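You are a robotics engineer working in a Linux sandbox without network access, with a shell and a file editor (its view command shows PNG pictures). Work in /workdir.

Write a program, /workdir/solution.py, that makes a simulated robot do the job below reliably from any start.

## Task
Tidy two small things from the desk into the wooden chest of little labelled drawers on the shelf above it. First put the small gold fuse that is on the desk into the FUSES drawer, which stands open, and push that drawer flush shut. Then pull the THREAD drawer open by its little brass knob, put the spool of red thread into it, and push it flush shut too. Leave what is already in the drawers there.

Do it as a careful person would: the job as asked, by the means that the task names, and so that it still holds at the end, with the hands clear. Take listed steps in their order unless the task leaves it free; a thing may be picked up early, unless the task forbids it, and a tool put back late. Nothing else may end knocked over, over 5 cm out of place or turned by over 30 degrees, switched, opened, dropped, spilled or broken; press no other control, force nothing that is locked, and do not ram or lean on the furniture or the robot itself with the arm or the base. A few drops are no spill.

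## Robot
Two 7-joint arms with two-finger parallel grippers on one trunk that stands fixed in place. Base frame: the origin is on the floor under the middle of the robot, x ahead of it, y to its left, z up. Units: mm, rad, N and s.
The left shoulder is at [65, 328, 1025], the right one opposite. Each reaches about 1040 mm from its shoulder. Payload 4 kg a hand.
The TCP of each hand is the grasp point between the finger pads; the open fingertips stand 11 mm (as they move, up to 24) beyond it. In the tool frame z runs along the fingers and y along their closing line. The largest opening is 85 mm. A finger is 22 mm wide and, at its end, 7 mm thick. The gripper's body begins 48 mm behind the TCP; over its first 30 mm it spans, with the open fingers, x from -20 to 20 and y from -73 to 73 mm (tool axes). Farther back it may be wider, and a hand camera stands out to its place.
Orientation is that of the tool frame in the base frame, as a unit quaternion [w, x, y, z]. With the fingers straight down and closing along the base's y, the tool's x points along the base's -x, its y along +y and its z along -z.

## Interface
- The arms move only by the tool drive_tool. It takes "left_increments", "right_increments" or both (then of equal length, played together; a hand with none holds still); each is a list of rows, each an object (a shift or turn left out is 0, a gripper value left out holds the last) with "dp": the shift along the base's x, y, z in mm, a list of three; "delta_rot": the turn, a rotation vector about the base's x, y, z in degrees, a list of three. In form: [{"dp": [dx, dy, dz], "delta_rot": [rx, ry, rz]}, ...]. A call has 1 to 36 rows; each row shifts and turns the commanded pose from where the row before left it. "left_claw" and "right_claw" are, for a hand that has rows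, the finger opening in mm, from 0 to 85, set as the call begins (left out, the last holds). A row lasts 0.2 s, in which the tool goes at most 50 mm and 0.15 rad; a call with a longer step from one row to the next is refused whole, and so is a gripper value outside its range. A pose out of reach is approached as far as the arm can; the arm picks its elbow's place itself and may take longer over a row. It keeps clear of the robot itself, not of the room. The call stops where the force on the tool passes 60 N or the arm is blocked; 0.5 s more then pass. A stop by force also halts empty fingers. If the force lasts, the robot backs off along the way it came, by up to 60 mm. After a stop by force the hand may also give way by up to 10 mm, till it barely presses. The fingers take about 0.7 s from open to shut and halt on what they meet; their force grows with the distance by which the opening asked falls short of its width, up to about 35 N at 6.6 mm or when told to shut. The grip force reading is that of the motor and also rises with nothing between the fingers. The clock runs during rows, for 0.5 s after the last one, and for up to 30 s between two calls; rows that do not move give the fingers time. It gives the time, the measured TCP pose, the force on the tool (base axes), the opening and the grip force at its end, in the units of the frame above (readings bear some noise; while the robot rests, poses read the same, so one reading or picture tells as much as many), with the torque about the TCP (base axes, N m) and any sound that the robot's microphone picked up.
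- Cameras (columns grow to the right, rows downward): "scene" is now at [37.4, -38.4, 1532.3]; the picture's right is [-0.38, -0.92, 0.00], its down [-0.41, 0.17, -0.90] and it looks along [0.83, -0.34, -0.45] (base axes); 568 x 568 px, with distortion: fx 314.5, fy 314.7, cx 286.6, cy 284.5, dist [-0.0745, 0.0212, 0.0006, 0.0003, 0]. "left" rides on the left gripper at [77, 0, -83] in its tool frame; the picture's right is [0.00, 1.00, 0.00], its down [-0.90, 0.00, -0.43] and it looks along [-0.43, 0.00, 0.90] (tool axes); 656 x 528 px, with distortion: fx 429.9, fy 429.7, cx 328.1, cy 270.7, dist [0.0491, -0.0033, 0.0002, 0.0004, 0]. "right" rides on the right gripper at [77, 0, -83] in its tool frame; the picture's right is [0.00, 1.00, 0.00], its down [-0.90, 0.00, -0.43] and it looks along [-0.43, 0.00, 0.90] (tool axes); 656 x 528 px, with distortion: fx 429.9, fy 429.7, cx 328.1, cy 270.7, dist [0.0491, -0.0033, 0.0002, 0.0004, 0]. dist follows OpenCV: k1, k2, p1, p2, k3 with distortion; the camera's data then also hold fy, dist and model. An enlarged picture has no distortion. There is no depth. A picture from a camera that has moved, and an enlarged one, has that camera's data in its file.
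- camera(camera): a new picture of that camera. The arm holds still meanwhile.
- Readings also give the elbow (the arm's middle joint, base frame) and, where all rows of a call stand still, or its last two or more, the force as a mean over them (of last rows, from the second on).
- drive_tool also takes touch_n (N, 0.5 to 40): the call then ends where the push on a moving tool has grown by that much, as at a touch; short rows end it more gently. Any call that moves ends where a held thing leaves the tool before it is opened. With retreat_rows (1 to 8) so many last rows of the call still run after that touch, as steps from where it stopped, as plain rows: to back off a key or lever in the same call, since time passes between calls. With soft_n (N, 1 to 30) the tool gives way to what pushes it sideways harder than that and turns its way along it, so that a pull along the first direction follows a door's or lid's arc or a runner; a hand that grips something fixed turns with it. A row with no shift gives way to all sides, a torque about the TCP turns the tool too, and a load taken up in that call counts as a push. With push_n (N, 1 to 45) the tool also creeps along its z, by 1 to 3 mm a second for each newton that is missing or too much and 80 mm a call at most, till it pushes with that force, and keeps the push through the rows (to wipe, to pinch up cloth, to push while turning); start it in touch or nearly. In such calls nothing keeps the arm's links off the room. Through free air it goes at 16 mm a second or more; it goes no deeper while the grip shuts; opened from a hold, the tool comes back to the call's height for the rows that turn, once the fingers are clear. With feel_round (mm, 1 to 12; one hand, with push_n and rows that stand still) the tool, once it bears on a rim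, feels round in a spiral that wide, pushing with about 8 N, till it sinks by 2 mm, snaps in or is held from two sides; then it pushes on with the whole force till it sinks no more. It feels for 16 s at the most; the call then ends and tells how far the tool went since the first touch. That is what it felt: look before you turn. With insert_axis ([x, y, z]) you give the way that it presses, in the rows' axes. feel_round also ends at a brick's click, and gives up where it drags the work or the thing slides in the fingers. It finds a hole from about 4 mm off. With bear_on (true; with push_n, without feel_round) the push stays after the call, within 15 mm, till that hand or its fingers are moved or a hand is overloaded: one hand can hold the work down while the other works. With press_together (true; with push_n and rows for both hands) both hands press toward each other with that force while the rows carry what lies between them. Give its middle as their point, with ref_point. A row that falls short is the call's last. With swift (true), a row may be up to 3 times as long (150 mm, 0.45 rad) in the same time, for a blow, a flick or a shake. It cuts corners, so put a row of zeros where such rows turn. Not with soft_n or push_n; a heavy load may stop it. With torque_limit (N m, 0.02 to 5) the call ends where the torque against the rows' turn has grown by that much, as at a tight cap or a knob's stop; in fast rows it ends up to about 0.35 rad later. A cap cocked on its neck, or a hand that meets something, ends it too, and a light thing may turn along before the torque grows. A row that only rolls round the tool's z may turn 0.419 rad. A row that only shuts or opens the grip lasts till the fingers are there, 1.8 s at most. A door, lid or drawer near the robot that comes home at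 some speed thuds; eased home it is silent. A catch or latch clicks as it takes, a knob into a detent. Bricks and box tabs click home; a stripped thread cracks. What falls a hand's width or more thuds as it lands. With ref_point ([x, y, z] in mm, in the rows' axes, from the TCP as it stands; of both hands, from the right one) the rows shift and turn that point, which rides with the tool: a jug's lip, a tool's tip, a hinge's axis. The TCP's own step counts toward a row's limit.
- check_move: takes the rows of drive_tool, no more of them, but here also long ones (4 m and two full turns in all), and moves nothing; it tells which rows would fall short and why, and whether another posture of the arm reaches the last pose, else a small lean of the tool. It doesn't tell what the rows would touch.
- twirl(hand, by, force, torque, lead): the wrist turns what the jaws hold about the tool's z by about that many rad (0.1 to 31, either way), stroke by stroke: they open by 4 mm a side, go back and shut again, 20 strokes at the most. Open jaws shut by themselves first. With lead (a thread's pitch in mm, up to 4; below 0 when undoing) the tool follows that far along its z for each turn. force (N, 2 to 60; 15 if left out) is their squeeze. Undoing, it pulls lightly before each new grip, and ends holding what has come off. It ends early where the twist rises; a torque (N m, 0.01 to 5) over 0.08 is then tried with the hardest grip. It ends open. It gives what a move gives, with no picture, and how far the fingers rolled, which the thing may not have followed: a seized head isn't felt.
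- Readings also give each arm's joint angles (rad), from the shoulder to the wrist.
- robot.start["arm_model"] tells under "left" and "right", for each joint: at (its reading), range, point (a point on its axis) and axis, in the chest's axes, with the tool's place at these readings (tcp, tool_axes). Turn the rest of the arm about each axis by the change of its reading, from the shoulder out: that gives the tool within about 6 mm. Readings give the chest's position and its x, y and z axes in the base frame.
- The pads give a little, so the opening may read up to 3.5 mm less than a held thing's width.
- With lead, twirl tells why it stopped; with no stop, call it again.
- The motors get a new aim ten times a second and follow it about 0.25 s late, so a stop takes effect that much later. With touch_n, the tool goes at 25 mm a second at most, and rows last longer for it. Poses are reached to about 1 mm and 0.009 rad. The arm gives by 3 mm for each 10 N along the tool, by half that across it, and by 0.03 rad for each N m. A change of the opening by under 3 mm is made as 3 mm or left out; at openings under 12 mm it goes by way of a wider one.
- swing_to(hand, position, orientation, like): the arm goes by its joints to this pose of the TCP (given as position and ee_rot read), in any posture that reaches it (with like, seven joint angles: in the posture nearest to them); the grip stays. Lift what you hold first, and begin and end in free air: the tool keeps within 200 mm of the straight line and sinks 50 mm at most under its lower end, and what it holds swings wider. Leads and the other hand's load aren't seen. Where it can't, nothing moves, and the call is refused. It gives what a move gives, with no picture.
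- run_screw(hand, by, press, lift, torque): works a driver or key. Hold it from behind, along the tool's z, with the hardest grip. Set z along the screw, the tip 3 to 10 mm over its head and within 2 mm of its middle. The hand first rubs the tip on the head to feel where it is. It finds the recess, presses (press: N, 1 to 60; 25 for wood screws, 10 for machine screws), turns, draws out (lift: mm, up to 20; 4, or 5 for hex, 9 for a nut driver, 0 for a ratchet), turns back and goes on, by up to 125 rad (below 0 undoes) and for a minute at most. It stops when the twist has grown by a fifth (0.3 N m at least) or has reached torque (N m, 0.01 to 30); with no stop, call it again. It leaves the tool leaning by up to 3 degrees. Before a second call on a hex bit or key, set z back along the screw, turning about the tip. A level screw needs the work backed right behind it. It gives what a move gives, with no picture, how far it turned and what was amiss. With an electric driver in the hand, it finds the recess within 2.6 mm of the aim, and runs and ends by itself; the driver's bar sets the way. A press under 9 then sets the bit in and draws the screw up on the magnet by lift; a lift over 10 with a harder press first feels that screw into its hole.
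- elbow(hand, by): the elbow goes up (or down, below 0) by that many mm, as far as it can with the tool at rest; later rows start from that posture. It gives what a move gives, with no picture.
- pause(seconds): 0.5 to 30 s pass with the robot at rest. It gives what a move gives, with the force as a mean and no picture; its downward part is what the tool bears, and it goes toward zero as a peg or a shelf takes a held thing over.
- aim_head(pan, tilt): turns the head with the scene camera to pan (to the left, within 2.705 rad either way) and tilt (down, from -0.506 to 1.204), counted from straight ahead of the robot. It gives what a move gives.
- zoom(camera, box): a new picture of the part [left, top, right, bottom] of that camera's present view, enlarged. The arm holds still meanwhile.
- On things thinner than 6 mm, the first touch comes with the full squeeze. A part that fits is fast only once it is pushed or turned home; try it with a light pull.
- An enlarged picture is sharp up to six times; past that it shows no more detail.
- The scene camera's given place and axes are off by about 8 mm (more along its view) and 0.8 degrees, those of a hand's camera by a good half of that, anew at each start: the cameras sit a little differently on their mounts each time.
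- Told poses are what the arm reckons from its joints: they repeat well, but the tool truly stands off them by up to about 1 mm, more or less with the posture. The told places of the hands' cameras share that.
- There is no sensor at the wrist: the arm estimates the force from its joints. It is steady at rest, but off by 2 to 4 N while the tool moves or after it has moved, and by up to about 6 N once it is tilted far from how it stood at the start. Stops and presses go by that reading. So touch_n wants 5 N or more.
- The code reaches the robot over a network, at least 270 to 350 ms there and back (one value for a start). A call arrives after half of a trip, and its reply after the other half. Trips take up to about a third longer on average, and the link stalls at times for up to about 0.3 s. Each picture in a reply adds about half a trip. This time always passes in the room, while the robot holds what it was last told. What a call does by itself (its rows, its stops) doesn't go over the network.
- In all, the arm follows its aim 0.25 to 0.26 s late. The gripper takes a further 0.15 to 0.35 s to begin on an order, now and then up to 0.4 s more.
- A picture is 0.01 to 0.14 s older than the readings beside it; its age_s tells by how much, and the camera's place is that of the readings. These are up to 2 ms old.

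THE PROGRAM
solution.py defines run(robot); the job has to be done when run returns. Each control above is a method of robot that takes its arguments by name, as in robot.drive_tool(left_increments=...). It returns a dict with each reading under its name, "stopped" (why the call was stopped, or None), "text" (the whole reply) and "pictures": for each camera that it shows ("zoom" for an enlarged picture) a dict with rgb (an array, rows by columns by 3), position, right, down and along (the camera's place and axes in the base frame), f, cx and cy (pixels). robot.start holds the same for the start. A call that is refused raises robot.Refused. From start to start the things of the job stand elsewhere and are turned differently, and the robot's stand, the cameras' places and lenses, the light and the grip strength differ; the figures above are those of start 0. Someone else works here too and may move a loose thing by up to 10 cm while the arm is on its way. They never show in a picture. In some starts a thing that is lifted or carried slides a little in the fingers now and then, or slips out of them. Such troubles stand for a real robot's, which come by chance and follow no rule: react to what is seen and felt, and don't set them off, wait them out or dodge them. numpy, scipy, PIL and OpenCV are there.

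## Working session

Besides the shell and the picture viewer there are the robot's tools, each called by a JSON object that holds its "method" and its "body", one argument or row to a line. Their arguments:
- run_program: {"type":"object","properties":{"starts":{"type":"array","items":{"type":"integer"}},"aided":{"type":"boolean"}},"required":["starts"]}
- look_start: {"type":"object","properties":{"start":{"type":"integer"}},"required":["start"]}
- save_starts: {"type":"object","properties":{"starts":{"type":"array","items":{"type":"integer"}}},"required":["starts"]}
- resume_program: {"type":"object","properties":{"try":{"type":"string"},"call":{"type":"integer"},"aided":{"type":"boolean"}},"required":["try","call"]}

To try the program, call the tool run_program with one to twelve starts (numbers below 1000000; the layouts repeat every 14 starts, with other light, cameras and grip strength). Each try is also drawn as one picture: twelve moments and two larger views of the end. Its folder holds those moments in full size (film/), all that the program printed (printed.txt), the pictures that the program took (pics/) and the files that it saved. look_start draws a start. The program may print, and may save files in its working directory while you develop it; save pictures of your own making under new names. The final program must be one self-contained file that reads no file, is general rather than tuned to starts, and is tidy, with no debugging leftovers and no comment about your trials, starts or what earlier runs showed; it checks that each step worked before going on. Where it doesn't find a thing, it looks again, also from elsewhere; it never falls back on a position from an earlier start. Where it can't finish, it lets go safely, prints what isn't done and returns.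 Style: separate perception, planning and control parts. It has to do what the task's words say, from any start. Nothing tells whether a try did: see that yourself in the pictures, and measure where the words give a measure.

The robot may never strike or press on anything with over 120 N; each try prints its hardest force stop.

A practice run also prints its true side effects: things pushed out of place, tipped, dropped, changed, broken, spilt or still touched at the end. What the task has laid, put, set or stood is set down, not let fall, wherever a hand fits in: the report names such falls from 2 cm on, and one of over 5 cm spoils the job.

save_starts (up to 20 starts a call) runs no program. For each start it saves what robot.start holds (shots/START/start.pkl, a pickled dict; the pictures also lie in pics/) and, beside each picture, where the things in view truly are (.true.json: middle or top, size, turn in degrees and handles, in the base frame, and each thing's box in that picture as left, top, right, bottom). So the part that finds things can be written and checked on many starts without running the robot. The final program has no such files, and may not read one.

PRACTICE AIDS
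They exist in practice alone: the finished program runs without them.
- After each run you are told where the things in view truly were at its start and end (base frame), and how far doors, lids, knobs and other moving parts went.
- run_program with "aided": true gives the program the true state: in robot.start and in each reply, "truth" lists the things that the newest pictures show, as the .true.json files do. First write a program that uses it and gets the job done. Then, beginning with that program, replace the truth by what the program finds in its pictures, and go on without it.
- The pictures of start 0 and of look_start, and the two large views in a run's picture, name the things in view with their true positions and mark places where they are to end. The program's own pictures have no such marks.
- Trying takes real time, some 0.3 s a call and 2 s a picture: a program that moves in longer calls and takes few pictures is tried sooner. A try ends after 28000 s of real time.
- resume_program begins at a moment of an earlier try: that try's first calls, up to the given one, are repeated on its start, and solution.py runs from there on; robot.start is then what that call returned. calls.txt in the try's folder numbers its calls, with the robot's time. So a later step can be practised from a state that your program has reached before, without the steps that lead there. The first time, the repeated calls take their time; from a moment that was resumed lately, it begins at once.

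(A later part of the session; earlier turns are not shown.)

```bash
cd /workdir && ls -la . src dev && wc -l src/*.py && cat dev/build.sh && cat src/a_base.py src/b_chest.py
```

```text
.:
total 132
drwxr-xr-x  9 agent agent  4096 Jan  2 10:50 .
drwxr-xr-x 22 root  root   4096 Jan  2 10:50 ..
drwxr-xr-x  2 agent agent  4096 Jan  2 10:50 __pycache__
drwxr-xr-x  2 agent agent  4096 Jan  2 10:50 dev
drwxr-xr-x  2 agent agent  4096 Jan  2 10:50 pics
drwxr-xr-x 32 agent agent  4096 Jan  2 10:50 runs
drwxr-xr-x 16 agent agent  4096 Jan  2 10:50 shots
-rw-r--r--  1 agent agent 96228 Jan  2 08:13 solution.py
drwxr-xr-x  2 agent agent  4096 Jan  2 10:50 src
drwxr-xr-x  3 agent agent  4096 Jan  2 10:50 start0

dev:
total 116
drwxr-xr-x 2 agent agent 4096 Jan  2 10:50 .
drwxr-xr-x 9 agent agent 4096 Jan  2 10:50 ..
-rw-r--r-- 1 agent agent 3274 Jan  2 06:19 ba.py
-rwxr-xr-x 1 agent agent  111 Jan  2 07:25 build.sh
-rw-r--r-- 1 agent agent  767 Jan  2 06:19 cam.py
-rw-r--r-- 1 agent agent 2307 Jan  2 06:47 collect.py
-rw-r--r-- 1 agent agent  554 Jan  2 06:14 common.py
-rw-r--r-- 1 agent agent  277 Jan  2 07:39 ed.py
-rw-r--r-- 1 agent agent 1793 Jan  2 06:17 explib.py
-rw-r--r-- 1 agent agent  746 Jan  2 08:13 falsecheck.py
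-rw-r--r-- 1 agent agent 1981 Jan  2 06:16 kin.py
-rw-r--r-- 1 agent agent 2488 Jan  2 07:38 lib.py
-rw-r--r-- 1 agent agent 2134 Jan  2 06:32 main.py
-rw-r--r-- 1 agent agent  683 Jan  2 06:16 mont.py
-rwxr-xr-x 1 agent agent  543 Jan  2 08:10 sum.sh
-rw-r--r-- 1 agent agent  895 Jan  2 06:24 t1.py
-rw-r--r-- 1 agent agent  812 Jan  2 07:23 t10.py
-rw-r--r-- 1 agent agent 1428 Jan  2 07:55 t11.py
-rw-r--r-- 1 agent agent 1880 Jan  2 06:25 t2.py
-rw-r--r-- 1 agent agent  871 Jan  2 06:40 t3.py
-rw-r--r-- 1 agent agent 1092 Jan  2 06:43 t4.py
-rw-r--r-- 1 agent agent  922 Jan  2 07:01 t5.py
-rw-r--r-- 1 agent agent  342 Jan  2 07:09 t6.py
-rw-r--r-- 1 agent agent  870 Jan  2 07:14 t7.py
-rw-r--r-- 1 agent agent 1011 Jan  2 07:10 t8.py
-rw-r--r-- 1 agent agent 1658 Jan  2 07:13 t9.py
-rwxr-xr-x 1 agent agent  209 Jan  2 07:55 tr.sh
-rw-r--r-- 1 agent agent 6514 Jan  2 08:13 trace.py

src:
total 104
drwxr-xr-x 2 agent agent  4096 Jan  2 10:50 .
drwxr-xr-x 9 agent agent  4096 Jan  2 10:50 ..
-rw-r--r-- 1 agent agent  7631 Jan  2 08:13 a_base.py
-rw-r--r-- 1 agent agent 15346 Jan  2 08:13 b_chest.py
-rw-r--r-- 1 agent agent  7150 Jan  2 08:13 c_desk.py
-rw-r--r-- 1 agent agent 10474 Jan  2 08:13 c_things.py
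-rw-r--r-- 1 agent agent 14522 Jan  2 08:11 f_arm.py
-rw-r--r-- 1 agent agent 10903 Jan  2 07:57 g_plan.py
-rw-r--r-- 1 agent agent  7116 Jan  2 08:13 m_control.py
-rw-r--r-- 1 agent agent 15826 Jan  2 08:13 p_job.py
  199 src/a_base.py
  312 src/b_chest.py
  127 src/c_desk.py
  189 src/c_things.py
  271 src/f_arm.py
  198 src/g_plan.py
  171 src/m_control.py
  311 src/p_job.py
 1778 total
#!/bin/bash
cd /workdir; cat src/[a-z]_*.py dev/trace.py "$@" > solution.py; python3 -m py_compile solution.py
"""Tidy a fuse and a spool of thread from the desk into their labelled drawers.

Parts, in this order: shapes and geometry, perception, planning, control, the job.
Lengths are in mm, forces in N, and headings and pitches in degrees.
"""
from dataclasses import dataclass, field, replace
from functools import lru_cache
from itertools import chain, combinations, islice

import cv2
import numpy as np
from scipy import ndimage
from scipy.optimize import least_squares, minimize
from scipy.spatial.transform import Rotation

# ======================================================================================
# Shapes and geometry
# ======================================================================================

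UP = np.array([0.0, 0.0, 1.0])

# A drawer's axes: x into the chest, y to the left, z up, from the middle of its label.
CELL = np.array([105.0, 85.0])      # pitch of the drawers, across and up
LABEL = np.array([31.3, 7.5])       # half width and half height of a label
DRAWER_HALF_WIDTH, DRAWER_LENGTH, DRAWER_WALL = 46.5, 155.0, 5.0
RIM_Z, FLOOR_Z, UNDERSIDE_Z = 17.0, -50.0, -55.0
KNOB_Z, KNOB_RADIUS, KNOB_HEAD, KNOB_LENGTH = -30.0, 10.0, 24.0, 32.0
DRAWER_TRAVEL = 115.0
SHELF_LEDGE, SHELF_DROP = 75.0, 95.0    # the shelf's front edge, and its underside below the lowest labels
BRACKET_DROP = 70.0
PAD_HALF_WIDTH, PAD_LENGTH, WIDE_OPEN = 11.0, 37.5, 85.0


class Trouble(Exception):
    """A step did not work."""


class NoWay(Trouble):
    """The robot refused a call; nothing has moved."""


class Missed(Trouble):
    """A thing was not caught, or got away, near a place."""

    def __init__(self, message, place):
        super().__init__(message)
        self.place = place


def unit(vector):
    return np.asarray(vector, float) / np.linalg.norm(vector)


def turn(axis, degrees):
    return Rotation.from_euler(axis, degrees, degrees=True).as_matrix()


def heading_of(vector):
    return float(np.degrees(np.arctan2(vector[1], vector[0])))


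def wrap(degrees):
    return (degrees + 180.0) % 360.0 - 180.0


def tool_axes(heading, pitch, roll=0.0):
    """Fingers along the heading and pitched below level, with the hand's camera on top."""
    level = np.array([[0.0, 0.0, 1.0], [0.0, -1.0, 0.0], [1.0, 0.0, 0.0]])
    return turn("z", heading) @ turn("y", pitch) @ level @ turn("z", roll)


def ring(count):
    angles = np.linspace(0.0, 2 * np.pi, count, endpoint=False)
    return np.c_[np.cos(angles), np.sin(angles), np.zeros(count)]


@dataclass
class Pose:
    """A place with axes (as columns), in the base frame unless said otherwise."""
    origin: np.ndarray
    axes: np.ndarray

    def out(self, local):
        return np.asarray(local, float) @ self.axes.T + self.origin

    def into(self, points):
        return (np.asarray(points, float) - self.origin) @ self.axes

    def shifted(self, shift):
        return Pose(self.origin + shift, self.axes)

    def at(self, local):
        return Pose(self.out(local), self.axes)

    def toward(self, other, share):
        spin = Rotation.from_matrix(other.axes @ self.axes.T).as_rotvec()
        return Pose(self.origin + share * (other.origin - self.origin),
                    Rotation.from_rotvec(share * spin).as_matrix() @ self.axes)

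    def distance(self, other):
        """The shift in mm and the turn in rad between two poses."""
        return (np.linalg.norm(other.origin - self.origin),
                Rotation.from_matrix(other.axes @ self.axes.T).magnitude())


@dataclass(frozen=True)
class Colour:
    """A hue (degrees) and its spread, its least strength against a grey ground, and the most as a multiple."""
    hue: float
    spread: float
    strength: float
    excess: float


@dataclass(frozen=True)
class Kind:
    """A small thing as a stack of cylinders (colour, radius, bottom, top) about its middle."""
    name: str
    parts: tuple
    own_colour: Colour      # which tells it from its neighbours
    grip_heights: tuple     # of the fingers' lowest corner over its lower end, best first
    max_tilt: float         # at which it may be let go in the drawer

    @property
    def colours(self):
        return list(dict.fromkeys(part[0] for part in self.parts))

    @property
    def radius(self):
        return max(part[1] for part in self.parts)

    @property
    def half_height(self):
        return self.parts[-1][3]

    @property
    def reversible(self):
        return self.parts[0][:2] == self.parts[-1][:2]

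    def rims(self, count=24):
        """For each part, points round its two ends."""
        return np.array([np.vstack([ring(count) * radius + [0, 0, z] for z in (bottom, top)])
                         for _, radius, bottom, top in self.parts])

    def points(self):
        return np.vstack([ring(24) * radius + [0, 0, z] for _, radius, bottom, top in self.parts
                          for z in np.linspace(bottom, top, int((top - bottom) / 5) + 2)])


BRASS, GLASS = Colour(60.0, 15.0, 0.32, 6.0), Colour(175.0, 35.0, 0.1, 7.0)
WOOD, RED = Colour(35.0, 15.0, 0.28, 5.0), Colour(-8.0, 24.0, 0.22, 14.0)
FUSE = Kind("fuse", ((GLASS, 14.0, -14.0, -3.0), (BRASS, 10.5, -3.0, 14.0)), BRASS, (14.5,), 45.0)
SPOOL = Kind("spool", ((WOOD, 15.0, -22.0, -19.0), (RED, 13.0, -19.0, 19.0), (WOOD, 15.0, 19.0, 22.0)),
             RED, (26.0, 30.0), 10.0)


def fingertip(opening):
    """How far the fingertips stand beyond the TCP."""
    return np.sqrt(57.5 ** 2 - (opening / 2 - 5.7) ** 2) - 33.0


def box_points(x, y, z, step=3.0):
    spans = [np.linspace(low, high, int(np.ceil((high - low) / step)) + 1) for low, high in (x, y, z)]
    points = np.reshape(np.meshgrid(*spans), (3, -1)).T
    return points[((points == points.min(0)) | (points == points.max(0))).any(1)]


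def bar_points(start, end, half_thickness, half_width):
    """A link of a finger, between two places in the tool's y and z."""
    length, along = np.linalg.norm(np.subtract(end, start)), unit(np.subtract(end, start))
    points = box_points((-half_width, half_width), (-half_thickness, half_thickness),
                        (-0.7 * half_thickness, length + 0.7 * half_thickness))
    return np.c_[points[:, 0], start + points[:, 2:] * along + points[:, 1:2] * [along[1], -along[0]]]


@lru_cache(None)
def finger_parts(opening):
    """Points on the outside of each link of the two fingers, in the tool frame."""
    half, tip = opening / 2, fingertip(opening)
    swing = np.arctan2(half - 5.7, tip + 33.0) - np.arctan2(37.0, 44.0)
    crank = (30.6 + 31.5 * np.cos(swing) - 3.8 * np.sin(swing), -83.5 - 31.5 * np.sin(swing) - 3.8 * np.cos(swing))
    knuckle, heel = (half + 25.5, tip - 51.0), (half + 7.5, tip - 44.5)
    parts = [box_points((-PAD_HALF_WIDTH, PAD_HALF_WIDTH), (half, half + 7), (tip - PAD_LENGTH, tip)),
             box_points((-8, 8), (half + 7, half + 13), (tip - 40, tip - 6)),
             bar_points(knuckle, crank, 5.5, 13.5), bar_points((13.2, -77.5), heel, 6.0, 19.5),
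             bar_points(heel, knuckle, 6.0, 8.0)]
    return parts + [part * [1, -1, 1] for part in parts]


@lru_cache(None)
def hand_points(opening):
    """Points on the outside of the gripper, its camera and the wrist, in the tool frame."""
    rounds = [(39, z) for z in range(-97, -140, -8)] + [(46, z) for z in range(-140, -300, -12)]
    boxes = [((-20, 20), (-42, 42), (-97, -63)), ((-68, -38), (-20, 20), (-117, -78)),
             ((66, 102), (-21, 21), (-100, -61)), ((40, 80), (-47, 47), (-160, -135))]
    return np.vstack(finger_parts(opening) + [ring(32) * radius + [0, 0, z] for radius, z in rounds]
                     + [box_points(*box, step=6.0) for box in boxes])


# ======================================================================================
# Perception: pictures
# ======================================================================================

class View:
    """A picture with its camera. The mount error is shared by all views of that camera."""

    def __init__(self, picture, mount_error=None):
        self.rgb = np.ascontiguousarray(picture["rgb"], np.uint8)
        self.size = np.array(self.rgb.shape[1::-1])
        self.focal = np.array([picture["f"], picture.get("fy", picture["f"])], float)
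        self.centre = np.array([picture["cx"], picture["cy"]], float)
        self.dist = np.array(picture.get("dist", np.zeros(5)), float)
        axes = np.c_[picture["right"], picture["down"], picture["along"]]
        self.told = Pose(np.array(picture["position"], float), Rotation.from_matrix(axes).as_matrix())
        self.mount_error = np.zeros(6) if mount_error is None else mount_error
        self.clear = np.ones(self.rgb.shape[:2], np.float32)

    def hide(self, parts):
        """Mark the pixels that these convex parts (of the robot's own hand) cover."""
        for points in parts:
            hull = cv2.convexHull(np.clip(self.project(points), -2000, 2000).astype(np.int32))
            cv2.fillConvexPoly(self.clear, hull, 0.0)
        self.clear = cv2.erode(self.clear, np.ones((9, 9), np.uint8))

    def pose(self, error=None):
        error = self.mount_error if error is None else error
        return Pose(self.told.out(error[:3]),
                    self.told.axes @ Rotation.from_rotvec(error[3:], degrees=True).as_matrix())

    def project(self, points, error=None):
        local = self.pose(error).into(points)
        x, y = np.moveaxis(local[..., :2] / np.maximum(local[..., 2:], 1e-3), -1, 0)
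        k1, k2, p1, p2, k3 = self.dist
        r2 = np.minimum(x * x + y * y, 3.0)
        radial = 1 + r2 * (k1 + r2 * (k2 + r2 * k3))
        bent = np.stack([x * radial + 2 * p1 * x * y + p2 * (r2 + 2 * x * x),
                         y * radial + 2 * p2 * x * y + p1 * (r2 + 2 * y * y)], -1)
        return bent * self.focal + self.centre

    def rays(self, pixels):
        matrix = np.array([[self.focal[0], 0, self.centre[0]], [0, self.focal[1], self.centre[1]], [0, 0, 1]])
        flat = cv2.undistortPoints(np.reshape(pixels, (-1, 1, 2)).astype(float), matrix, self.dist)[:, 0]
        return np.c_[flat, np.ones(len(flat))] @ self.pose().axes.T

    def on_level(self, pixels, z):
        """Where the pixels' rays meet the level plane at height z."""
        rays, eye = self.rays(pixels), self.pose().origin
        return eye + rays * (z - eye[2]) / np.minimum(rays[:, 2:], -1e-3)

    def shows(self, points, margin=0.0):
        pixels = self.project(points)
        return ((pixels >= margin) & (pixels <= self.size - 1 - margin)).all(-1)

    def sample(self, image, points, outside=0.0):
        """The values of an image of this view at a 2D array of points."""
        pixels = np.clip(self.project(points), -9, 9999).astype(np.float32)
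        return cv2.remap(image, pixels, None, cv2.INTER_LINEAR, borderValue=(outside,) * 3)


def blur(image, sigma):
    return cv2.GaussianBlur(np.asarray(image, np.float32), (0, 0), sigma)


def plane_grid(origin, rows_axis, columns_axis, rows, columns):
    return origin + np.multiply.outer(rows, rows_axis)[:, None] + np.multiply.outer(columns, columns_axis)[None]


# ======================================================================================
# Perception: the chest of drawers
# ======================================================================================

MOUNT_SPREAD = np.repeat([6.0, 0.8], 3)     # how far a camera may sit off its told place (mm, degrees)
POSE_SPREAD = np.repeat([0.5, 0.1], 3)      # and how much more each told pose may stray
LEGIBLE = 0.6
LABEL_CORNERS = np.c_[np.zeros(4), LABEL * [[1, 1], [-1, 1], [-1, -1], [1, -1]]]


@dataclass
class Chest:
    """The plane of the shut fronts, with its origin on the label of cell (0, 0)."""
    origin: np.ndarray
    heading: float
    cells: list = field(default_factory=list)
    openings: dict = field(default_factory=dict)

    @property
    def frame(self):
        return Pose(self.origin, turn("z", self.heading))

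    def slot(self, cell):
        return self.frame.at([0.0, *(CELL * cell)])

    def drawer(self, cell, opening=None):
        return self.slot(cell).at([-(self.openings.get(cell, 0.0) if opening is None else opening), 0, 0])


def paleness(view):
    return view.rgb[..., 2].astype(np.float32)


def label_blobs(view):
    """Middles and areas (px) of oblong pale patches on a wood-coloured ground."""
    pale, rgb = blur(paleness(view), 0.7), view.rgb.astype(np.float32)
    span = int(view.focal[0] / 20) | 1
    ground = cv2.medianBlur(pale.astype(np.uint8), min(2 * span + 1, 151)).astype(np.float32)
    close = np.ones((3, int(view.focal[0] / 110) | 1), np.uint8)
    mask = cv2.morphologyEx((pale > 1.7 * ground + 12).astype(np.uint8), cv2.MORPH_CLOSE, close)
    blobs = []
    for contour in cv2.findContours(mask, cv2.RETR_EXTERNAL, cv2.CHAIN_APPROX_SIMPLE)[0]:
        middle, sides, _ = cv2.minAreaRect(contour)
        short, long = sorted(np.add(sides, 1.0))
        if not (0.025 < long / view.focal[0] < 0.2 and 2.0 < long / short < 7.0):
            continue
        x, y, w, h = cv2.boundingRect(contour)
        around = rgb[max(y - h, 0):y + 2 * h, max(x - h, 0):x + w + h].reshape(-1, 3)
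        red, green, blue = np.median(around, axis=0)
        if w > h and red > 1.15 * green > 1.15 * blue:
            blobs.append([*middle, long * short])
    return np.reshape(blobs, (-1, 3))


def whole_block(cells):
    """All cells of the rows and columns that the given ones span."""
    columns, rows = (range(min(index), max(index) + 1) for index in zip(*cells))
    return [(column, row) for column in columns for row in rows]


def guess_chest(view):
    """The upright plane on which most label blobs fall into the drawers' lattice."""
    blobs = label_blobs(view)
    if len(blobs) < 6:
        return None
    rays, eye = view.rays(blobs[:, :2]), view.pose().origin
    depths = np.arange(350.0, 1500.0, 4.0)
    best_score, best = 0.0, None
    for heading in heading_of(np.median(rays, axis=0)) + np.arange(-60.0, 60.0):
        local = rays @ turn("z", heading)
        ahead = np.maximum(local[:, 0], 0.05)
        spots = depths[:, None, None] * (local[:, 1:] / ahead[:, None])
        areas = blobs[:, 2] * (depths[:, None] / view.focal[0]) ** 2 / ahead ** 3
        weights = np.exp(-2 * np.log(areas / (4.8 * LABEL.prod())) ** 2)
        phases = (np.exp(2j * np.pi * spots / CELL) * weights[..., None]).sum(1)
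        scores = np.abs(phases).sum(1) / 2
        k = scores.argmax()
        if scores[k] > best_score:
            best_score, best = scores[k], (heading, depths[k], np.angle(phases[k]) / (2 * np.pi) * CELL, spots[k])
    if best_score < 4.0:
        return None
    heading, depth, offset, spots = best
    steps = (spots - offset) / CELL
    cells = np.round(steps)[(np.abs(steps - np.round(steps)) * CELL).max(1) < 12].astype(int)
    if len(cells) < 6:
        return None
    filled = np.zeros(np.ptp(cells, axis=0) + 1, bool)
    filled[tuple((cells - cells.min(0)).T)] = True
    groups = ndimage.label(filled)[0]
    block = np.argwhere(groups == np.bincount(groups[filled]).argmax()) + cells.min(0)
    if len(block) < 6 or np.ptp(block, axis=0).min() < 1:
        return None
    return Chest(eye + turn("z", heading) @ [depth, *offset], heading, whole_block(block))


def label_patch(view, drawer, margin, step):
    """The drawer's front around its label, seen square on."""
    across, up = (np.arange(-round((half + margin) / step), round((half + margin) / step) + 1) * step
                  for half in LABEL)
    return view.sample(paleness(view), plane_grid(drawer.origin, -UP, -drawer.axes[:, 1], up, across))


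def edge_line(patch, expected, span):
    """The line (offset, slope) along which the patch turns pale, going down its rows near a given one."""
    first = int(round(expected)) - 6
    band = np.gradient(blur(patch, 1.0), axis=0)[first:first + 13, span]
    peak = np.clip(band.argmax(0), 2, 10)
    near = np.arange(-2, 3)[:, None] + peak
    weights = np.maximum(np.take_along_axis(band, near, 0), 1e-3) ** 2
    rows = first + (weights * near).sum(0) / weights.sum(0)
    slope, offset = np.polyfit(span, rows, 1)
    return offset, slope, np.std(rows - offset - slope * span)


def measure_label(view, drawer, reach):
    """The pixels of the corners of the label that lies within reach of its expected place, or None."""
    step, border = 0.5, 5.0
    if not view.shows(drawer.out(LABEL_CORNERS * 1.1), 3).all():
        return None
    patch = label_patch(view, drawer, reach + border, step)
    rim, (wide, high) = int(border / step), np.round(2 * LABEL / step).astype(int)
    template = np.pad(np.ones((high, wide), np.float32), rim)
    filled = cv2.morphologyEx(patch, cv2.MORPH_CLOSE, np.ones((9, 13), np.uint8))
    _, likeness, _, (left, top) = cv2.minMaxLoc(cv2.matchTemplate(filled, template, cv2.TM_CCOEFF_NORMED))
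    if likeness < 0.8:
        return None
    left, top, (rows, columns) = left + rim, top + rim, patch.shape
    along, down = np.arange(left + 6, left + wide - 6), np.arange(top + 4, top + high - 4)
    lines = [edge_line(filled, top - 0.5, along), edge_line(-filled, top + high - 0.5, along),
             edge_line(filled.T, left - 0.5, down), edge_line(-filled.T, left + wide - 0.5, down)]
    if max(line[2] for line in lines) > 1.0:
        return None
    corners = []
    for level, side in ((0, 2), (0, 3), (1, 3), (1, 2)):
        row = lines[level][0] + lines[level][1] * (left if side == 2 else left + wide)
        column = lines[side][0] + lines[side][1] * (top + high / 2)
        corners.append([0.0, ((columns - 1) / 2 - column) * step, ((rows - 1) / 2 - row) * step])
    return view.project(drawer.out(corners))


def middle_of(corners):
    """Where the diagonals of a quadrangle cross."""
    share = np.linalg.solve(np.c_[corners[2] - corners[0], corners[1] - corners[3]], corners[1] - corners[0])[0]
    return corners[0] + share * (corners[2] - corners[0])


def shut_labels(view, chest, cells, reach):
    """The middles of the shut drawers' labels that a view shows: in the chest's frame, and as pixels."""
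    found = [(cell, measure_label(view, chest.slot(cell), reach)) for cell in cells
             if chest.openings.get(cell, 0.0) < 0.5]
    found = [(cell, corners) for cell, corners in found if corners is not None]
    return (np.array([[0.0, *(CELL * cell)] for cell, _ in found]),
            np.array([middle_of(corners) for _, corners in found]))


def fit_chest(views, chest, reach):
    """Refit the chest's place and the mount error of the views' camera to the labels; tells whether they fit."""
    seen = [(view, *shut_labels(view, chest, chest.cells, reach)) for view in views]
    seen = [sight for sight in seen if len(sight[1]) >= 3]
    if len(seen) < min(len(views), 3):
        return False

    def misses(x):
        frame, mount, strays = Pose(x[:3], turn("z", x[3])), x[4:10], x[10:].reshape(-1, 6)
        terms = [(view.project(frame.out(local), mount + stray) - pixels).ravel() / 0.3
                 for (view, local, pixels), stray in zip(seen, strays)]
        return np.concatenate(terms + [mount / MOUNT_SPREAD, (strays / POSE_SPREAD).ravel()])

    first = np.r_[chest.origin, chest.heading, views[0].mount_error, np.zeros(6 * len(seen))]
    fit = least_squares(misses, first, loss="soft_l1", f_scale=2.0)
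    if np.median(np.abs(fit.fun)) > 3.0:
        return False
    chest.origin, chest.heading = fit.x[:3], fit.x[3]
    views[0].mount_error[:] = fit.x[4:10]
    return True


def measure_opening(view, chest, cell):
    """How far a drawer stands out, judged against the shut ones around it, and its label's corners; or None."""
    local, pixels = shut_labels(view, chest, [other for other in chest.cells
                                              if 0 < np.abs(np.subtract(other, cell)).max() <= 2], 5.0)
    error = view.mount_error
    if len(local) >= 2:
        error = least_squares(lambda e: np.r_[(view.project(chest.frame.out(local), e) - pixels).ravel() / 0.3,
                                              (e - view.mount_error) / (2 * POSE_SPREAD)], error, loss="soft_l1").x

    def misses(opening, corners):
        drawer = chest.drawer(cell, opening[0])
        middle = view.project(drawer.origin, error) - middle_of(corners)
        outline = view.project(drawer.out(LABEL_CORNERS), error) - corners - middle
        scale = np.linalg.norm(drawer.origin - view.pose().origin) / view.focal[0]
        return scale * np.r_[middle, 0.15 * outline.ravel()]

    best_miss, best = 2.0, None
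    for guess in np.arange(0.0, DRAWER_TRAVEL + 5, 8.0):
        corners = measure_label(view, chest.drawer(cell, guess), 6.0)
        if corners is not None:
            fit = least_squares(misses, [guess], args=(corners,))
            if np.linalg.norm(fit.fun) < best_miss and fit.x[0] > -15.0:
                best_miss, best = np.linalg.norm(fit.fun), (float(fit.x[0]), corners)
    return best


def inked_part(ink):
    """The part of an image that bears ink, at a standard size, with its mean taken off."""
    rows, columns = (np.flatnonzero((ink > 0.5).any(axis)) for axis in (1, 0))
    if len(rows) < 3 or len(columns) < 3:
        return np.zeros((16, 96), np.float32)
    part = blur(cv2.resize(ink[rows[0]:rows[-1] + 1, columns[0]:columns[-1] + 1], (96, 16),
                           interpolation=cv2.INTER_AREA), 1.0)
    return (part - part.mean()) / np.linalg.norm(part - part.mean())


@lru_cache(None)
def printed(word):
    canvas = np.zeros((120, 80 * len(word) + 40), np.uint8)
    cv2.putText(canvas, word, (20, 95), cv2.FONT_HERSHEY_SIMPLEX, 3.0, 255, 10, cv2.LINE_AA)
    return inked_part(canvas.astype(np.float32) / 255)


def word_likeness(view, corners, word):
    """How much the label with these corners reads like the word, from -1 to 1."""
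    target = np.float32([[-5, -5], [245, -5], [245, 57], [-5, 57]])
    patch = cv2.warpPerspective(paleness(view), cv2.getPerspectiveTransform(np.float32(corners), target), (240, 52),
                                flags=cv2.INTER_CUBIC)
    dark, pale = np.percentile(patch, [3, 90])
    return float((inked_part(np.clip((pale - patch) / max(pale - dark, 1.0), 0, 1)) * printed(word)).sum())


def read_drawers(view, chest, words):
    """Note which drawers there are and which stand open; give the cells of those that bear the words."""
    labels = {cell: measure_opening(view, chest, cell) for cell in chest.cells}
    labels = {cell: label for cell, label in labels.items() if label is not None}
    chest.cells = whole_block(labels or chest.cells)
    chest.openings.update({cell: opening for cell, (opening, _) in labels.items() if opening > 30.0})
    found = {}
    for word in words:
        scores = {cell: word_likeness(view, corners, word) for cell, (_, corners) in labels.items()}
        best, second = (sorted(scores.values(), reverse=True) + [0.0, 0.0])[:2]
        if best > LEGIBLE and best > second + 0.2:
            found[word] = max(scores, key=scores.get)
    return found
```

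```bash
cd /workdir && cat src/c_desk.py src/c_things.py
```

```text
# ======================================================================================
# Perception: the desk and what is in the way on it
# ======================================================================================

USUAL_DESK_Z, DESK_Z_RANGE = 750.0, 70.0
DESK_DEPTH = 500.0      # the most that the desk reaches out before the chest
CLUTTER_HEIGHT = 170.0


def grain(view):
    """The fine pattern of a picture, scaled to a like contrast everywhere, and its contrast."""
    shade = np.log(view.rgb.mean(-1) + 8.0)
    fine = blur(shade, 1.1) - blur(shade, 3.5)
    return fine / np.sqrt(blur(fine ** 2, 5.0) + 0.003 ** 2), np.sqrt(blur(fine ** 2, 3.0))


def level_grid(frame, xs, ys):
    return plane_grid(frame.origin, frame.axes[:, 0], frame.axes[:, 1], xs, ys)


def measure_desk_height(views, spot, reach):
    """The height, within reach of a spot's, at which the views agree on the desk's grain around it; or None."""
    if len(views) < 3:
        return None
    grains, span = [grain(view)[0] for view in views], np.arange(-130.0, 130.0, 2.5)

    def agreement(z):
        points = level_grid(Pose(np.r_[spot[:2], z], np.eye(3)), span, span)
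        patches = [view.sample(image, points) for view, image in zip(views, grains)]
        return np.mean(np.sum(patches, 0) ** 2 - np.sum(np.square(patches), 0)) / (len(views) * (len(views) - 1))

    coarse = max(spot[2] + np.arange(-reach, reach + 1.0, 2.0), key=agreement)
    fine = max(coarse + np.arange(-2.0, 2.1, 0.25), key=agreement)
    return float(fine) if agreement(fine) > 0.04 else None


def bare_ground(views, points):
    """For each view, which of the desk's points it shows, and which of them it shows bare."""
    patches, energies = ([view.sample(image, points) for view, image in zip(views, images)]
                         for images in zip(*map(grain, views)))
    shown = [ndimage.binary_erosion(view.sample(view.clear, points) > 0.99, iterations=2) for view in views]
    bare = [np.zeros(points.shape[:2], bool) for _ in views]
    for i, j in combinations(range(len(views)), 2):
        (dx, dy), _ = cv2.phaseCorrelate(patches[i] * shown[j], patches[j] * shown[i])
        other = ndimage.shift(patches[j], np.clip([-dy, -dx], -2.0, 2.0), order=1)
        match = blur(patches[i] * other, 3.0) / np.sqrt(blur(patches[i] ** 2, 3.0) * blur(other ** 2, 3.0) + 0.01)
        agreed = (match > 0.62) & shown[i] & shown[j]
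        for k in (i, j) if agreed.any() else ():
            agreed &= energies[k] < 2.6 * np.median(energies[k][agreed])
        islands = ndimage.label(ndimage.binary_opening(agreed, iterations=3))[0]
        agreed = ndimage.binary_dilation((islands > 0) & (np.bincount(islands.ravel())[islands] > 500), iterations=2)
        bare[i] |= agreed
        bare[j] |= agreed
    return shown, bare


class DeskMap:
    """What stands on the desk round a thing. Space is free where a view shows the desk's grain through it."""

    STEP, VOXEL = 1.5, 3.0
    DEPTH_WEIGHTS = (1.0, 1.0, 0.4)     # the tops of things are carved less closely than their sides
    XS, YS = np.arange(-300.0, 180.0, STEP), np.arange(-270.0, 270.0, STEP)

    def __init__(self, views, frame, thing_points):
        """The frame lies on the desk under the thing, with x toward the wall."""
        self.frame = frame
        shown, bare = bare_ground(views, level_grid(frame, self.XS, self.YS))
        eyes = [frame.into(view.pose().origin) for view in views]
        self.open_ground = np.any(bare, 0)
        self.stands_free = 0.0
        for eye, mask in zip(eyes, bare):
            shadow = np.zeros(mask.shape, np.uint8)
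            cells = self.cells_behind(eye, frame.into(thing_points))
            cv2.fillConvexPoly(shadow, cv2.convexHull(cells[:, ::-1].astype(np.int32)), 1)
            distance = self.STEP * ndimage.distance_transform_edt(shadow == 0)
            free = mask[(distance > 9.0) & (distance < 18.0)].mean()
            self.stands_free = max(self.stands_free, free)
            mask |= distance < (8.0 if free > 0.55 else 0.0)
        on_desk = (np.arange(len(self.XS)) > np.argmax(self.open_ground.sum(1) > 25) + 8)[:, None]
        self.heights = self.carve(eyes, bare, [mask & on_desk for mask in shown])
        own = np.zeros(self.heights.shape, bool)
        own[tuple(np.round(self.index(thing_points)[:, :2]).astype(int).T)] = True
        self.heights[ndimage.distance_transform_edt(~ndimage.binary_fill_holes(own), self.VOXEL) < 10.0] = 0.0
        solid = np.arange(0.0, CLUTTER_HEIGHT + 30.0, self.VOXEL) < self.heights[..., None]
        solid[0, 0, 0] = True
        self.distances = self.VOXEL * (ndimage.distance_transform_edt(~solid)
                                       - ndimage.distance_transform_edt(solid, self.DEPTH_WEIGHTS))

    def cells_behind(self, eye, points):
        """The cells of the desk that an eye sees through these points."""
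        ground = eye[:2] + (points[:, :2] - eye[:2]) * eye[2] / (eye[2] - points[:, 2:])
        cells = np.round((ground - [self.XS[0], self.YS[0]]) / self.STEP).astype(int)
        return np.clip(cells, 0, [len(self.XS) - 1, len(self.YS) - 1])

    def carve(self, eyes, bare, shown):
        """The heights of what rises from the desk and is seen by the views, but seen through by none."""
        heights, corner = np.arange(0.0, CLUTTER_HEIGHT, self.VOXEL), np.array([self.XS[0], self.YS[0]])
        size = np.array([len(self.YS), len(self.XS)]) * self.STEP // self.VOXEL

        def behind(eye, mask, height):
            scale = eye[2] / (eye[2] - height)
            shift = (1.0 - scale) * (eye[:2] - corner) / self.STEP
            return cv2.warpAffine(np.uint8(mask), np.c_[np.eye(2) * scale * self.VOXEL / self.STEP, shift[::-1]],
                                  size.astype(int), flags=cv2.INTER_NEAREST | cv2.WARP_INVERSE_MAP)

        free, seen = (np.dstack([sum(behind(eye, mask, height) for eye, mask in zip(eyes, masks)) for height in heights])
                      for masks in (bare, [ndimage.binary_erosion(mask, iterations=4) for mask in shown]))
        bodies = ndimage.label(ndimage.binary_opening((seen >= 2) & (free == 0), np.ones((2, 2, 1))))[0]
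        solid = (bodies > 0) & np.isin(bodies, bodies[..., 0])
        return (solid * (heights + self.VOXEL)).max(2)

    def index(self, points):
        return (self.frame.into(points) - [self.XS[0], self.YS[0], 0.0]) / self.VOXEL

    def gaps(self, points):
        """The distance of each point from the other things on the desk; below 0 inside them."""
        index = np.maximum(self.index(points), [-np.inf, -np.inf, 0.0])
        return ndimage.map_coordinates(self.distances, index.T, order=1, cval=50.0)

    def roomiest_spot(self):
        """The place on the desk nearby that has the most bare ground about it."""
        room = ndimage.distance_transform_edt(np.pad(self.open_ground, 1), sampling=self.STEP)[1:-1, 1:-1]
        merit = np.minimum(room, 70.0) - 0.05 * np.hypot(*np.meshgrid(self.XS + 150.0, self.YS, indexing="ij"))
        i, j = np.unravel_index(merit.argmax(), merit.shape)
        return self.frame.out([self.XS[i], self.YS[j], 0.0])


# ======================================================================================
# Perception: the fuse and the spool
# ======================================================================================

CROP_REACH, CROP_SIZE = 46.0, 72        # mm round a thing, and pixels across them
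GLARE = 240
SURE_LIKENESS, GOOD_PROMISE, FAIR_PROMISE = 0.55, 0.55, 0.2
THING_AREA = 200.0


def tints(view):
    """Hue and strength of each pixel's colour as a complex number, against the greyish ground around it."""
    red, green, blue = np.moveaxis(np.log(blur(view.rgb, 0.7) + 6.0), -1, 0)
    tint = 2.0 * (red - green) + 1j * (green - blue)
    usable = (view.clear > 0) & (green > np.log(40.0)) & (red < np.log(245.0))
    greyish = tint[usable & (np.abs(tint - (0.25 + 0.12j)) < 0.5)]
    tint -= np.median(greyish.real) + 1j * np.median(greyish.imag) if len(greyish) > 500 else 0.25 + 0.12j
    ground = np.zeros_like(tint)
    for reach in (0.25, 0.18):
        weight = np.float32(usable & (np.abs(tint - ground) < reach))
        ground = (blur(weight * tint.real, 22.0) + 1j * blur(weight * tint.imag, 22.0)) / (blur(weight, 22.0) + 0.01)
    return tint - ground


def colour_share(tint, colour):
    """How surely each pixel has the colour, from 0 to 1."""
    off_hue = wrap(np.degrees(np.angle(tint)) - colour.hue) / colour.spread
    strength = np.abs(tint) / colour.strength
    return np.float32(np.clip(np.minimum(strength - 0.5, colour.excess - strength), 0.0, 1.0) / (1.0 + off_hue ** 6))


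class Crop:
    """The part of a view round one place, as evidence for the colours of a kind of thing."""

    def __init__(self, view, tint, kind, place):
        self.view, self.kind, self.eye, self.rims = view, kind, view.pose().origin, kind.rims()
        self.middle = view.project(place)
        self.step = 2 * CROP_REACH / CROP_SIZE * view.focal[0] / max(view.pose().into(place)[2], 30.0)
        span = (np.arange(CROP_SIZE) - (CROP_SIZE - 1) / 2) * self.step
        grid = (np.dstack(np.meshgrid(span, span)) + self.middle).astype(np.float32)
        real, imag, self.clear = (cv2.remap(np.float32(image), grid, None, cv2.INTER_LINEAR)
                                  for image in (tint.real, tint.imag, view.clear * (view.rgb[..., 2] < GLARE)))
        self.shares = np.array([colour_share(real + 1j * imag, colour) for colour in kind.colours])
        self.tinted = np.clip(np.hypot(real, imag) / 0.3 - 0.7, 0.0, 1.0)
        self.evidence = (2.0 * self.shares - 1.0) * self.clear

    def draw(self, pose):
        """For each colour, how much of each pixel a thing at that pose covers with it."""
        fine = 3
        pixels = ((self.view.project(pose.out(self.rims)) - self.middle) / self.step + CROP_SIZE / 2) * fine - 0.5
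        height, parts, colours = pose.into(self.eye)[2], self.kind.parts, self.kind.colours
        canvas = np.zeros((CROP_SIZE * fine, CROP_SIZE * fine), np.uint8)
        for k in sorted(range(len(parts)), key=lambda k: -max(parts[k][2] - height, height - parts[k][3])):
            hull = cv2.convexHull(np.round(np.clip(pixels[k], -999, 999) * 16).astype(np.int32))
            cv2.fillConvexPoly(canvas, hull, 1 + colours.index(parts[k][0]), shift=4)
        return np.array([cv2.resize(np.float32(canvas == 1 + k), (CROP_SIZE, CROP_SIZE), interpolation=cv2.INTER_AREA)
                         for k in range(len(colours))])

    def support(self, pose):
        return float((self.draw(pose) * self.evidence).sum())

    def tally(self, pose):
        """Pixels covered, of these visible, and of these as expected: by colour, and last for the grey ground."""
        drawn = self.draw(pose)
        whole = np.uint8(drawn.sum(0) > 0.5)
        halo = cv2.dilate(whole, np.ones((13, 13), np.uint8)) - cv2.dilate(whole, np.ones((3, 3), np.uint8))
        covered = np.array([*drawn, halo])
        visible = covered * self.clear
        return np.array([covered, visible, visible * [*self.shares, 1.0 - self.tinted]]).sum((2, 3))


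@dataclass
class Sighting:
    """A thing's pose (its middle, with z along its axis), and how well the pictures bear it out."""
    pose: Pose
    likeness: float     # of what is seen of it, from 0 to 1
    promise: float      # the likeness, lessened where it lies, is partly hidden or shows little of its own colour


def is_lying(pose):
    return abs(pose.axes[2, 2]) < 0.5


def best_fit(crops, pose_of, steps, penalty=lambda x: 0.0):
    """The pose, among those that pose_of makes from a few numbers, that the crops support most."""
    def cost(x):
        return penalty(x) - sum(crop.support(pose_of(x)) for crop in crops)

    simplex = np.vstack([np.zeros(len(steps)), np.diag(steps)])
    fit = minimize(cost, simplex[0], method="Nelder-Mead",
                   options={"initial_simplex": simplex, "xatol": 0.15, "fatol": 1.0, "maxfev": 60 * len(steps)})
    pose = pose_of(fit.x)
    covered, visible, found = sum(crop.tally(pose) for crop in crops)
    shares, area = (found + 10.0) / (visible + 10.0), max(visible[:-1].sum(), 120.0 * len(crops))
    likeness = found[:-1].sum() / area * min(1.0, 0.5 + shares[:-1].min()) * min(1.0, 0.1 + shares[-1])
    telling = found[crops[0].kind.colours.index(crops[0].kind.own_colour)] / area
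    promise = likeness * visible.sum() / (covered.sum() + 1.0) * min(1.0, 0.5 + 3.0 * telling)
    return Sighting(pose, likeness, promise * (0.7 if is_lying(pose) else 1.0))


def resting_poses(kind, place):
    """The ways in which a thing may rest on a place of the desk: on either end, or lying."""
    ends = [np.eye(3)] if kind.reversible else [np.eye(3), turn("x", 180.0)]
    headings = np.arange(0.0, 180.0 if kind.reversible else 360.0, 45.0)
    return ([Pose(place + kind.half_height * UP, axes) for axes in ends]
            + [Pose(place + kind.radius * UP, turn("z", heading) @ turn("y", 90.0)) for heading in headings])


def fit_resting(views, tint_maps, kind, starts):
    """Slide a thing, and turn it if it lies, from these poses till it fits the views best."""
    crops = [Crop(view, tint, kind, starts[0].origin) for view, tint in zip(views, tint_maps)]
    shifts = np.vstack([np.zeros(3), 7.0 * ring(6), 14.0 * ring(10)])

    def support(pose):
        return sum(crop.support(pose) for crop in crops)

    def refine(start):
        return best_fit(crops, lambda x: Pose(start.origin + [*x[:2], 0.0], turn("z", 4.0 * x[2:].sum()) @ start.axes),
                        [3.0] * (3 if is_lying(start) else 2))

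    starts = [max((start.shifted(shift) for shift in shifts), key=support) for start in starts]
    return max(map(refine, sorted(starts, key=support)[-3:]), key=lambda sighting: support(sighting.pose))


def find_things(view, kind, desk_z, spot, reach):
    """Sightings, best first, of what looks like a thing of that kind resting on the desk within reach of a spot."""
    tint, sightings = tints(view), []
    for colour in kind.colours:
        mask = cv2.morphologyEx(np.uint8(colour_share(tint, colour) * view.clear > 0.5), cv2.MORPH_OPEN,
                                np.ones((3, 3), np.uint8))
        _, _, stats, middles = cv2.connectedComponentsWithStats(mask)
        places = view.on_level(middles, desk_z + kind.half_height)
        depths = view.pose().into(places)[:, 2]
        sizes = stats[:, cv2.CC_STAT_AREA] * (depths / view.focal[0]) ** 2 / (4 * kind.radius * kind.half_height)
        likely = [k for k in range(1, len(sizes)) if 0.08 < sizes[k] < 2.0 and np.linalg.norm(places[k] - spot) < reach]
        for k in sorted(likely, key=lambda k: abs(np.log(sizes[k] / 0.5)))[:8]:
            sightings.append(fit_resting([view], [tint], kind, resting_poses(kind, np.r_[places[k, :2], desk_z])))
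    return sorted(sightings, key=lambda sighting: -sighting.promise)


def locate_near(views, kind, spot, reach):
    """The pose of a thing within reach of a spot on the desk, if all the views together bear it out; or None."""
    places = [spot]
    for view in views[::2]:
        for sighting in find_things(view, kind, spot[2], spot, reach)[:2]:
            if all(np.linalg.norm((sighting.pose.origin - place)[:2]) > 12.0 for place in places):
                places.append(np.r_[sighting.pose.origin[:2], spot[2]])
    tint_maps = [tints(view) for view in views]
    best = max((fit_resting(views, tint_maps, kind, resting_poses(kind, place)) for place in places),
               key=lambda sighting: sighting.likeness)
    return best.pose if best.likeness > SURE_LIKENESS else None


def standing_spools(view, drawer):
    """Places (x, y in the drawer's frame) of the spools that stand in an open drawer, by their pale tops."""
    step, radius, top = 1.0, SPOOL.radius, FLOOR_Z + 2 * SPOOL.half_height
    inner = DRAWER_HALF_WIDTH - DRAWER_WALL
    xs, ys = np.arange(-10.0, 130.0, step), np.arange(-inner - 8.0, inner + 8.5, step)
    shade = view.sample(np.log(blur(view.rgb[..., 0], 1.0) + 10.0), level_grid(drawer.at([0, 0, top]), xs, ys))
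    round_ = ring(36)[:, :2]
    middles = np.dstack(np.meshgrid(xs, ys, indexing="ij")).reshape(-1, 2)
    middles = middles[(middles[:, 0] > DRAWER_WALL + radius - 2) & (middles[:, 0] < 112.0)
                      & (np.abs(middles[:, 1]) < inner - radius + 2)]

    def circles(r):
        return ndimage.map_coordinates(shade, ((middles[:, None] + r * round_ - [xs[0], ys[0]]) / step).T, order=1)

    steps = np.clip((circles(radius - 2.0) - circles(radius + 2.0)) / 0.25, -1.0, 1.0).mean(0)
    found = []
    for k in np.argsort(-steps):
        if steps[k] < 0.72:
            break
        if all(np.linalg.norm(middles[k] - other) > 1.7 * radius for other in found):
            near = (np.linalg.norm(middles - middles[k], axis=1) < 4.0) & (steps > steps[k] - 0.05)
            found.append(middles[near].mean(0))
    return found


def changed_area(before, after, drawer, opening):
    """How much (square mm) of what two views from one place show through a drawer's mouth has changed."""
    inner = DRAWER_HALF_WIDTH - DRAWER_WALL - 3.0
    mouth = level_grid(drawer.at([0, 0, RIM_Z]), np.arange(DRAWER_WALL + 3.0, opening - 3.0), np.arange(-inner, inner))
    old, new = (view.sample(np.log(blur(view.rgb, 1.5) + 15.0), mouth) for view in (before, after))
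    kernel = np.ones((5, 5), np.uint8)
    new -= np.median(new - old, axis=(0, 1))
    change = np.maximum(new - cv2.dilate(old, kernel), cv2.erode(old, kernel) - new).max(-1)
    return int(ndimage.binary_opening(change > 0.15).sum())
```

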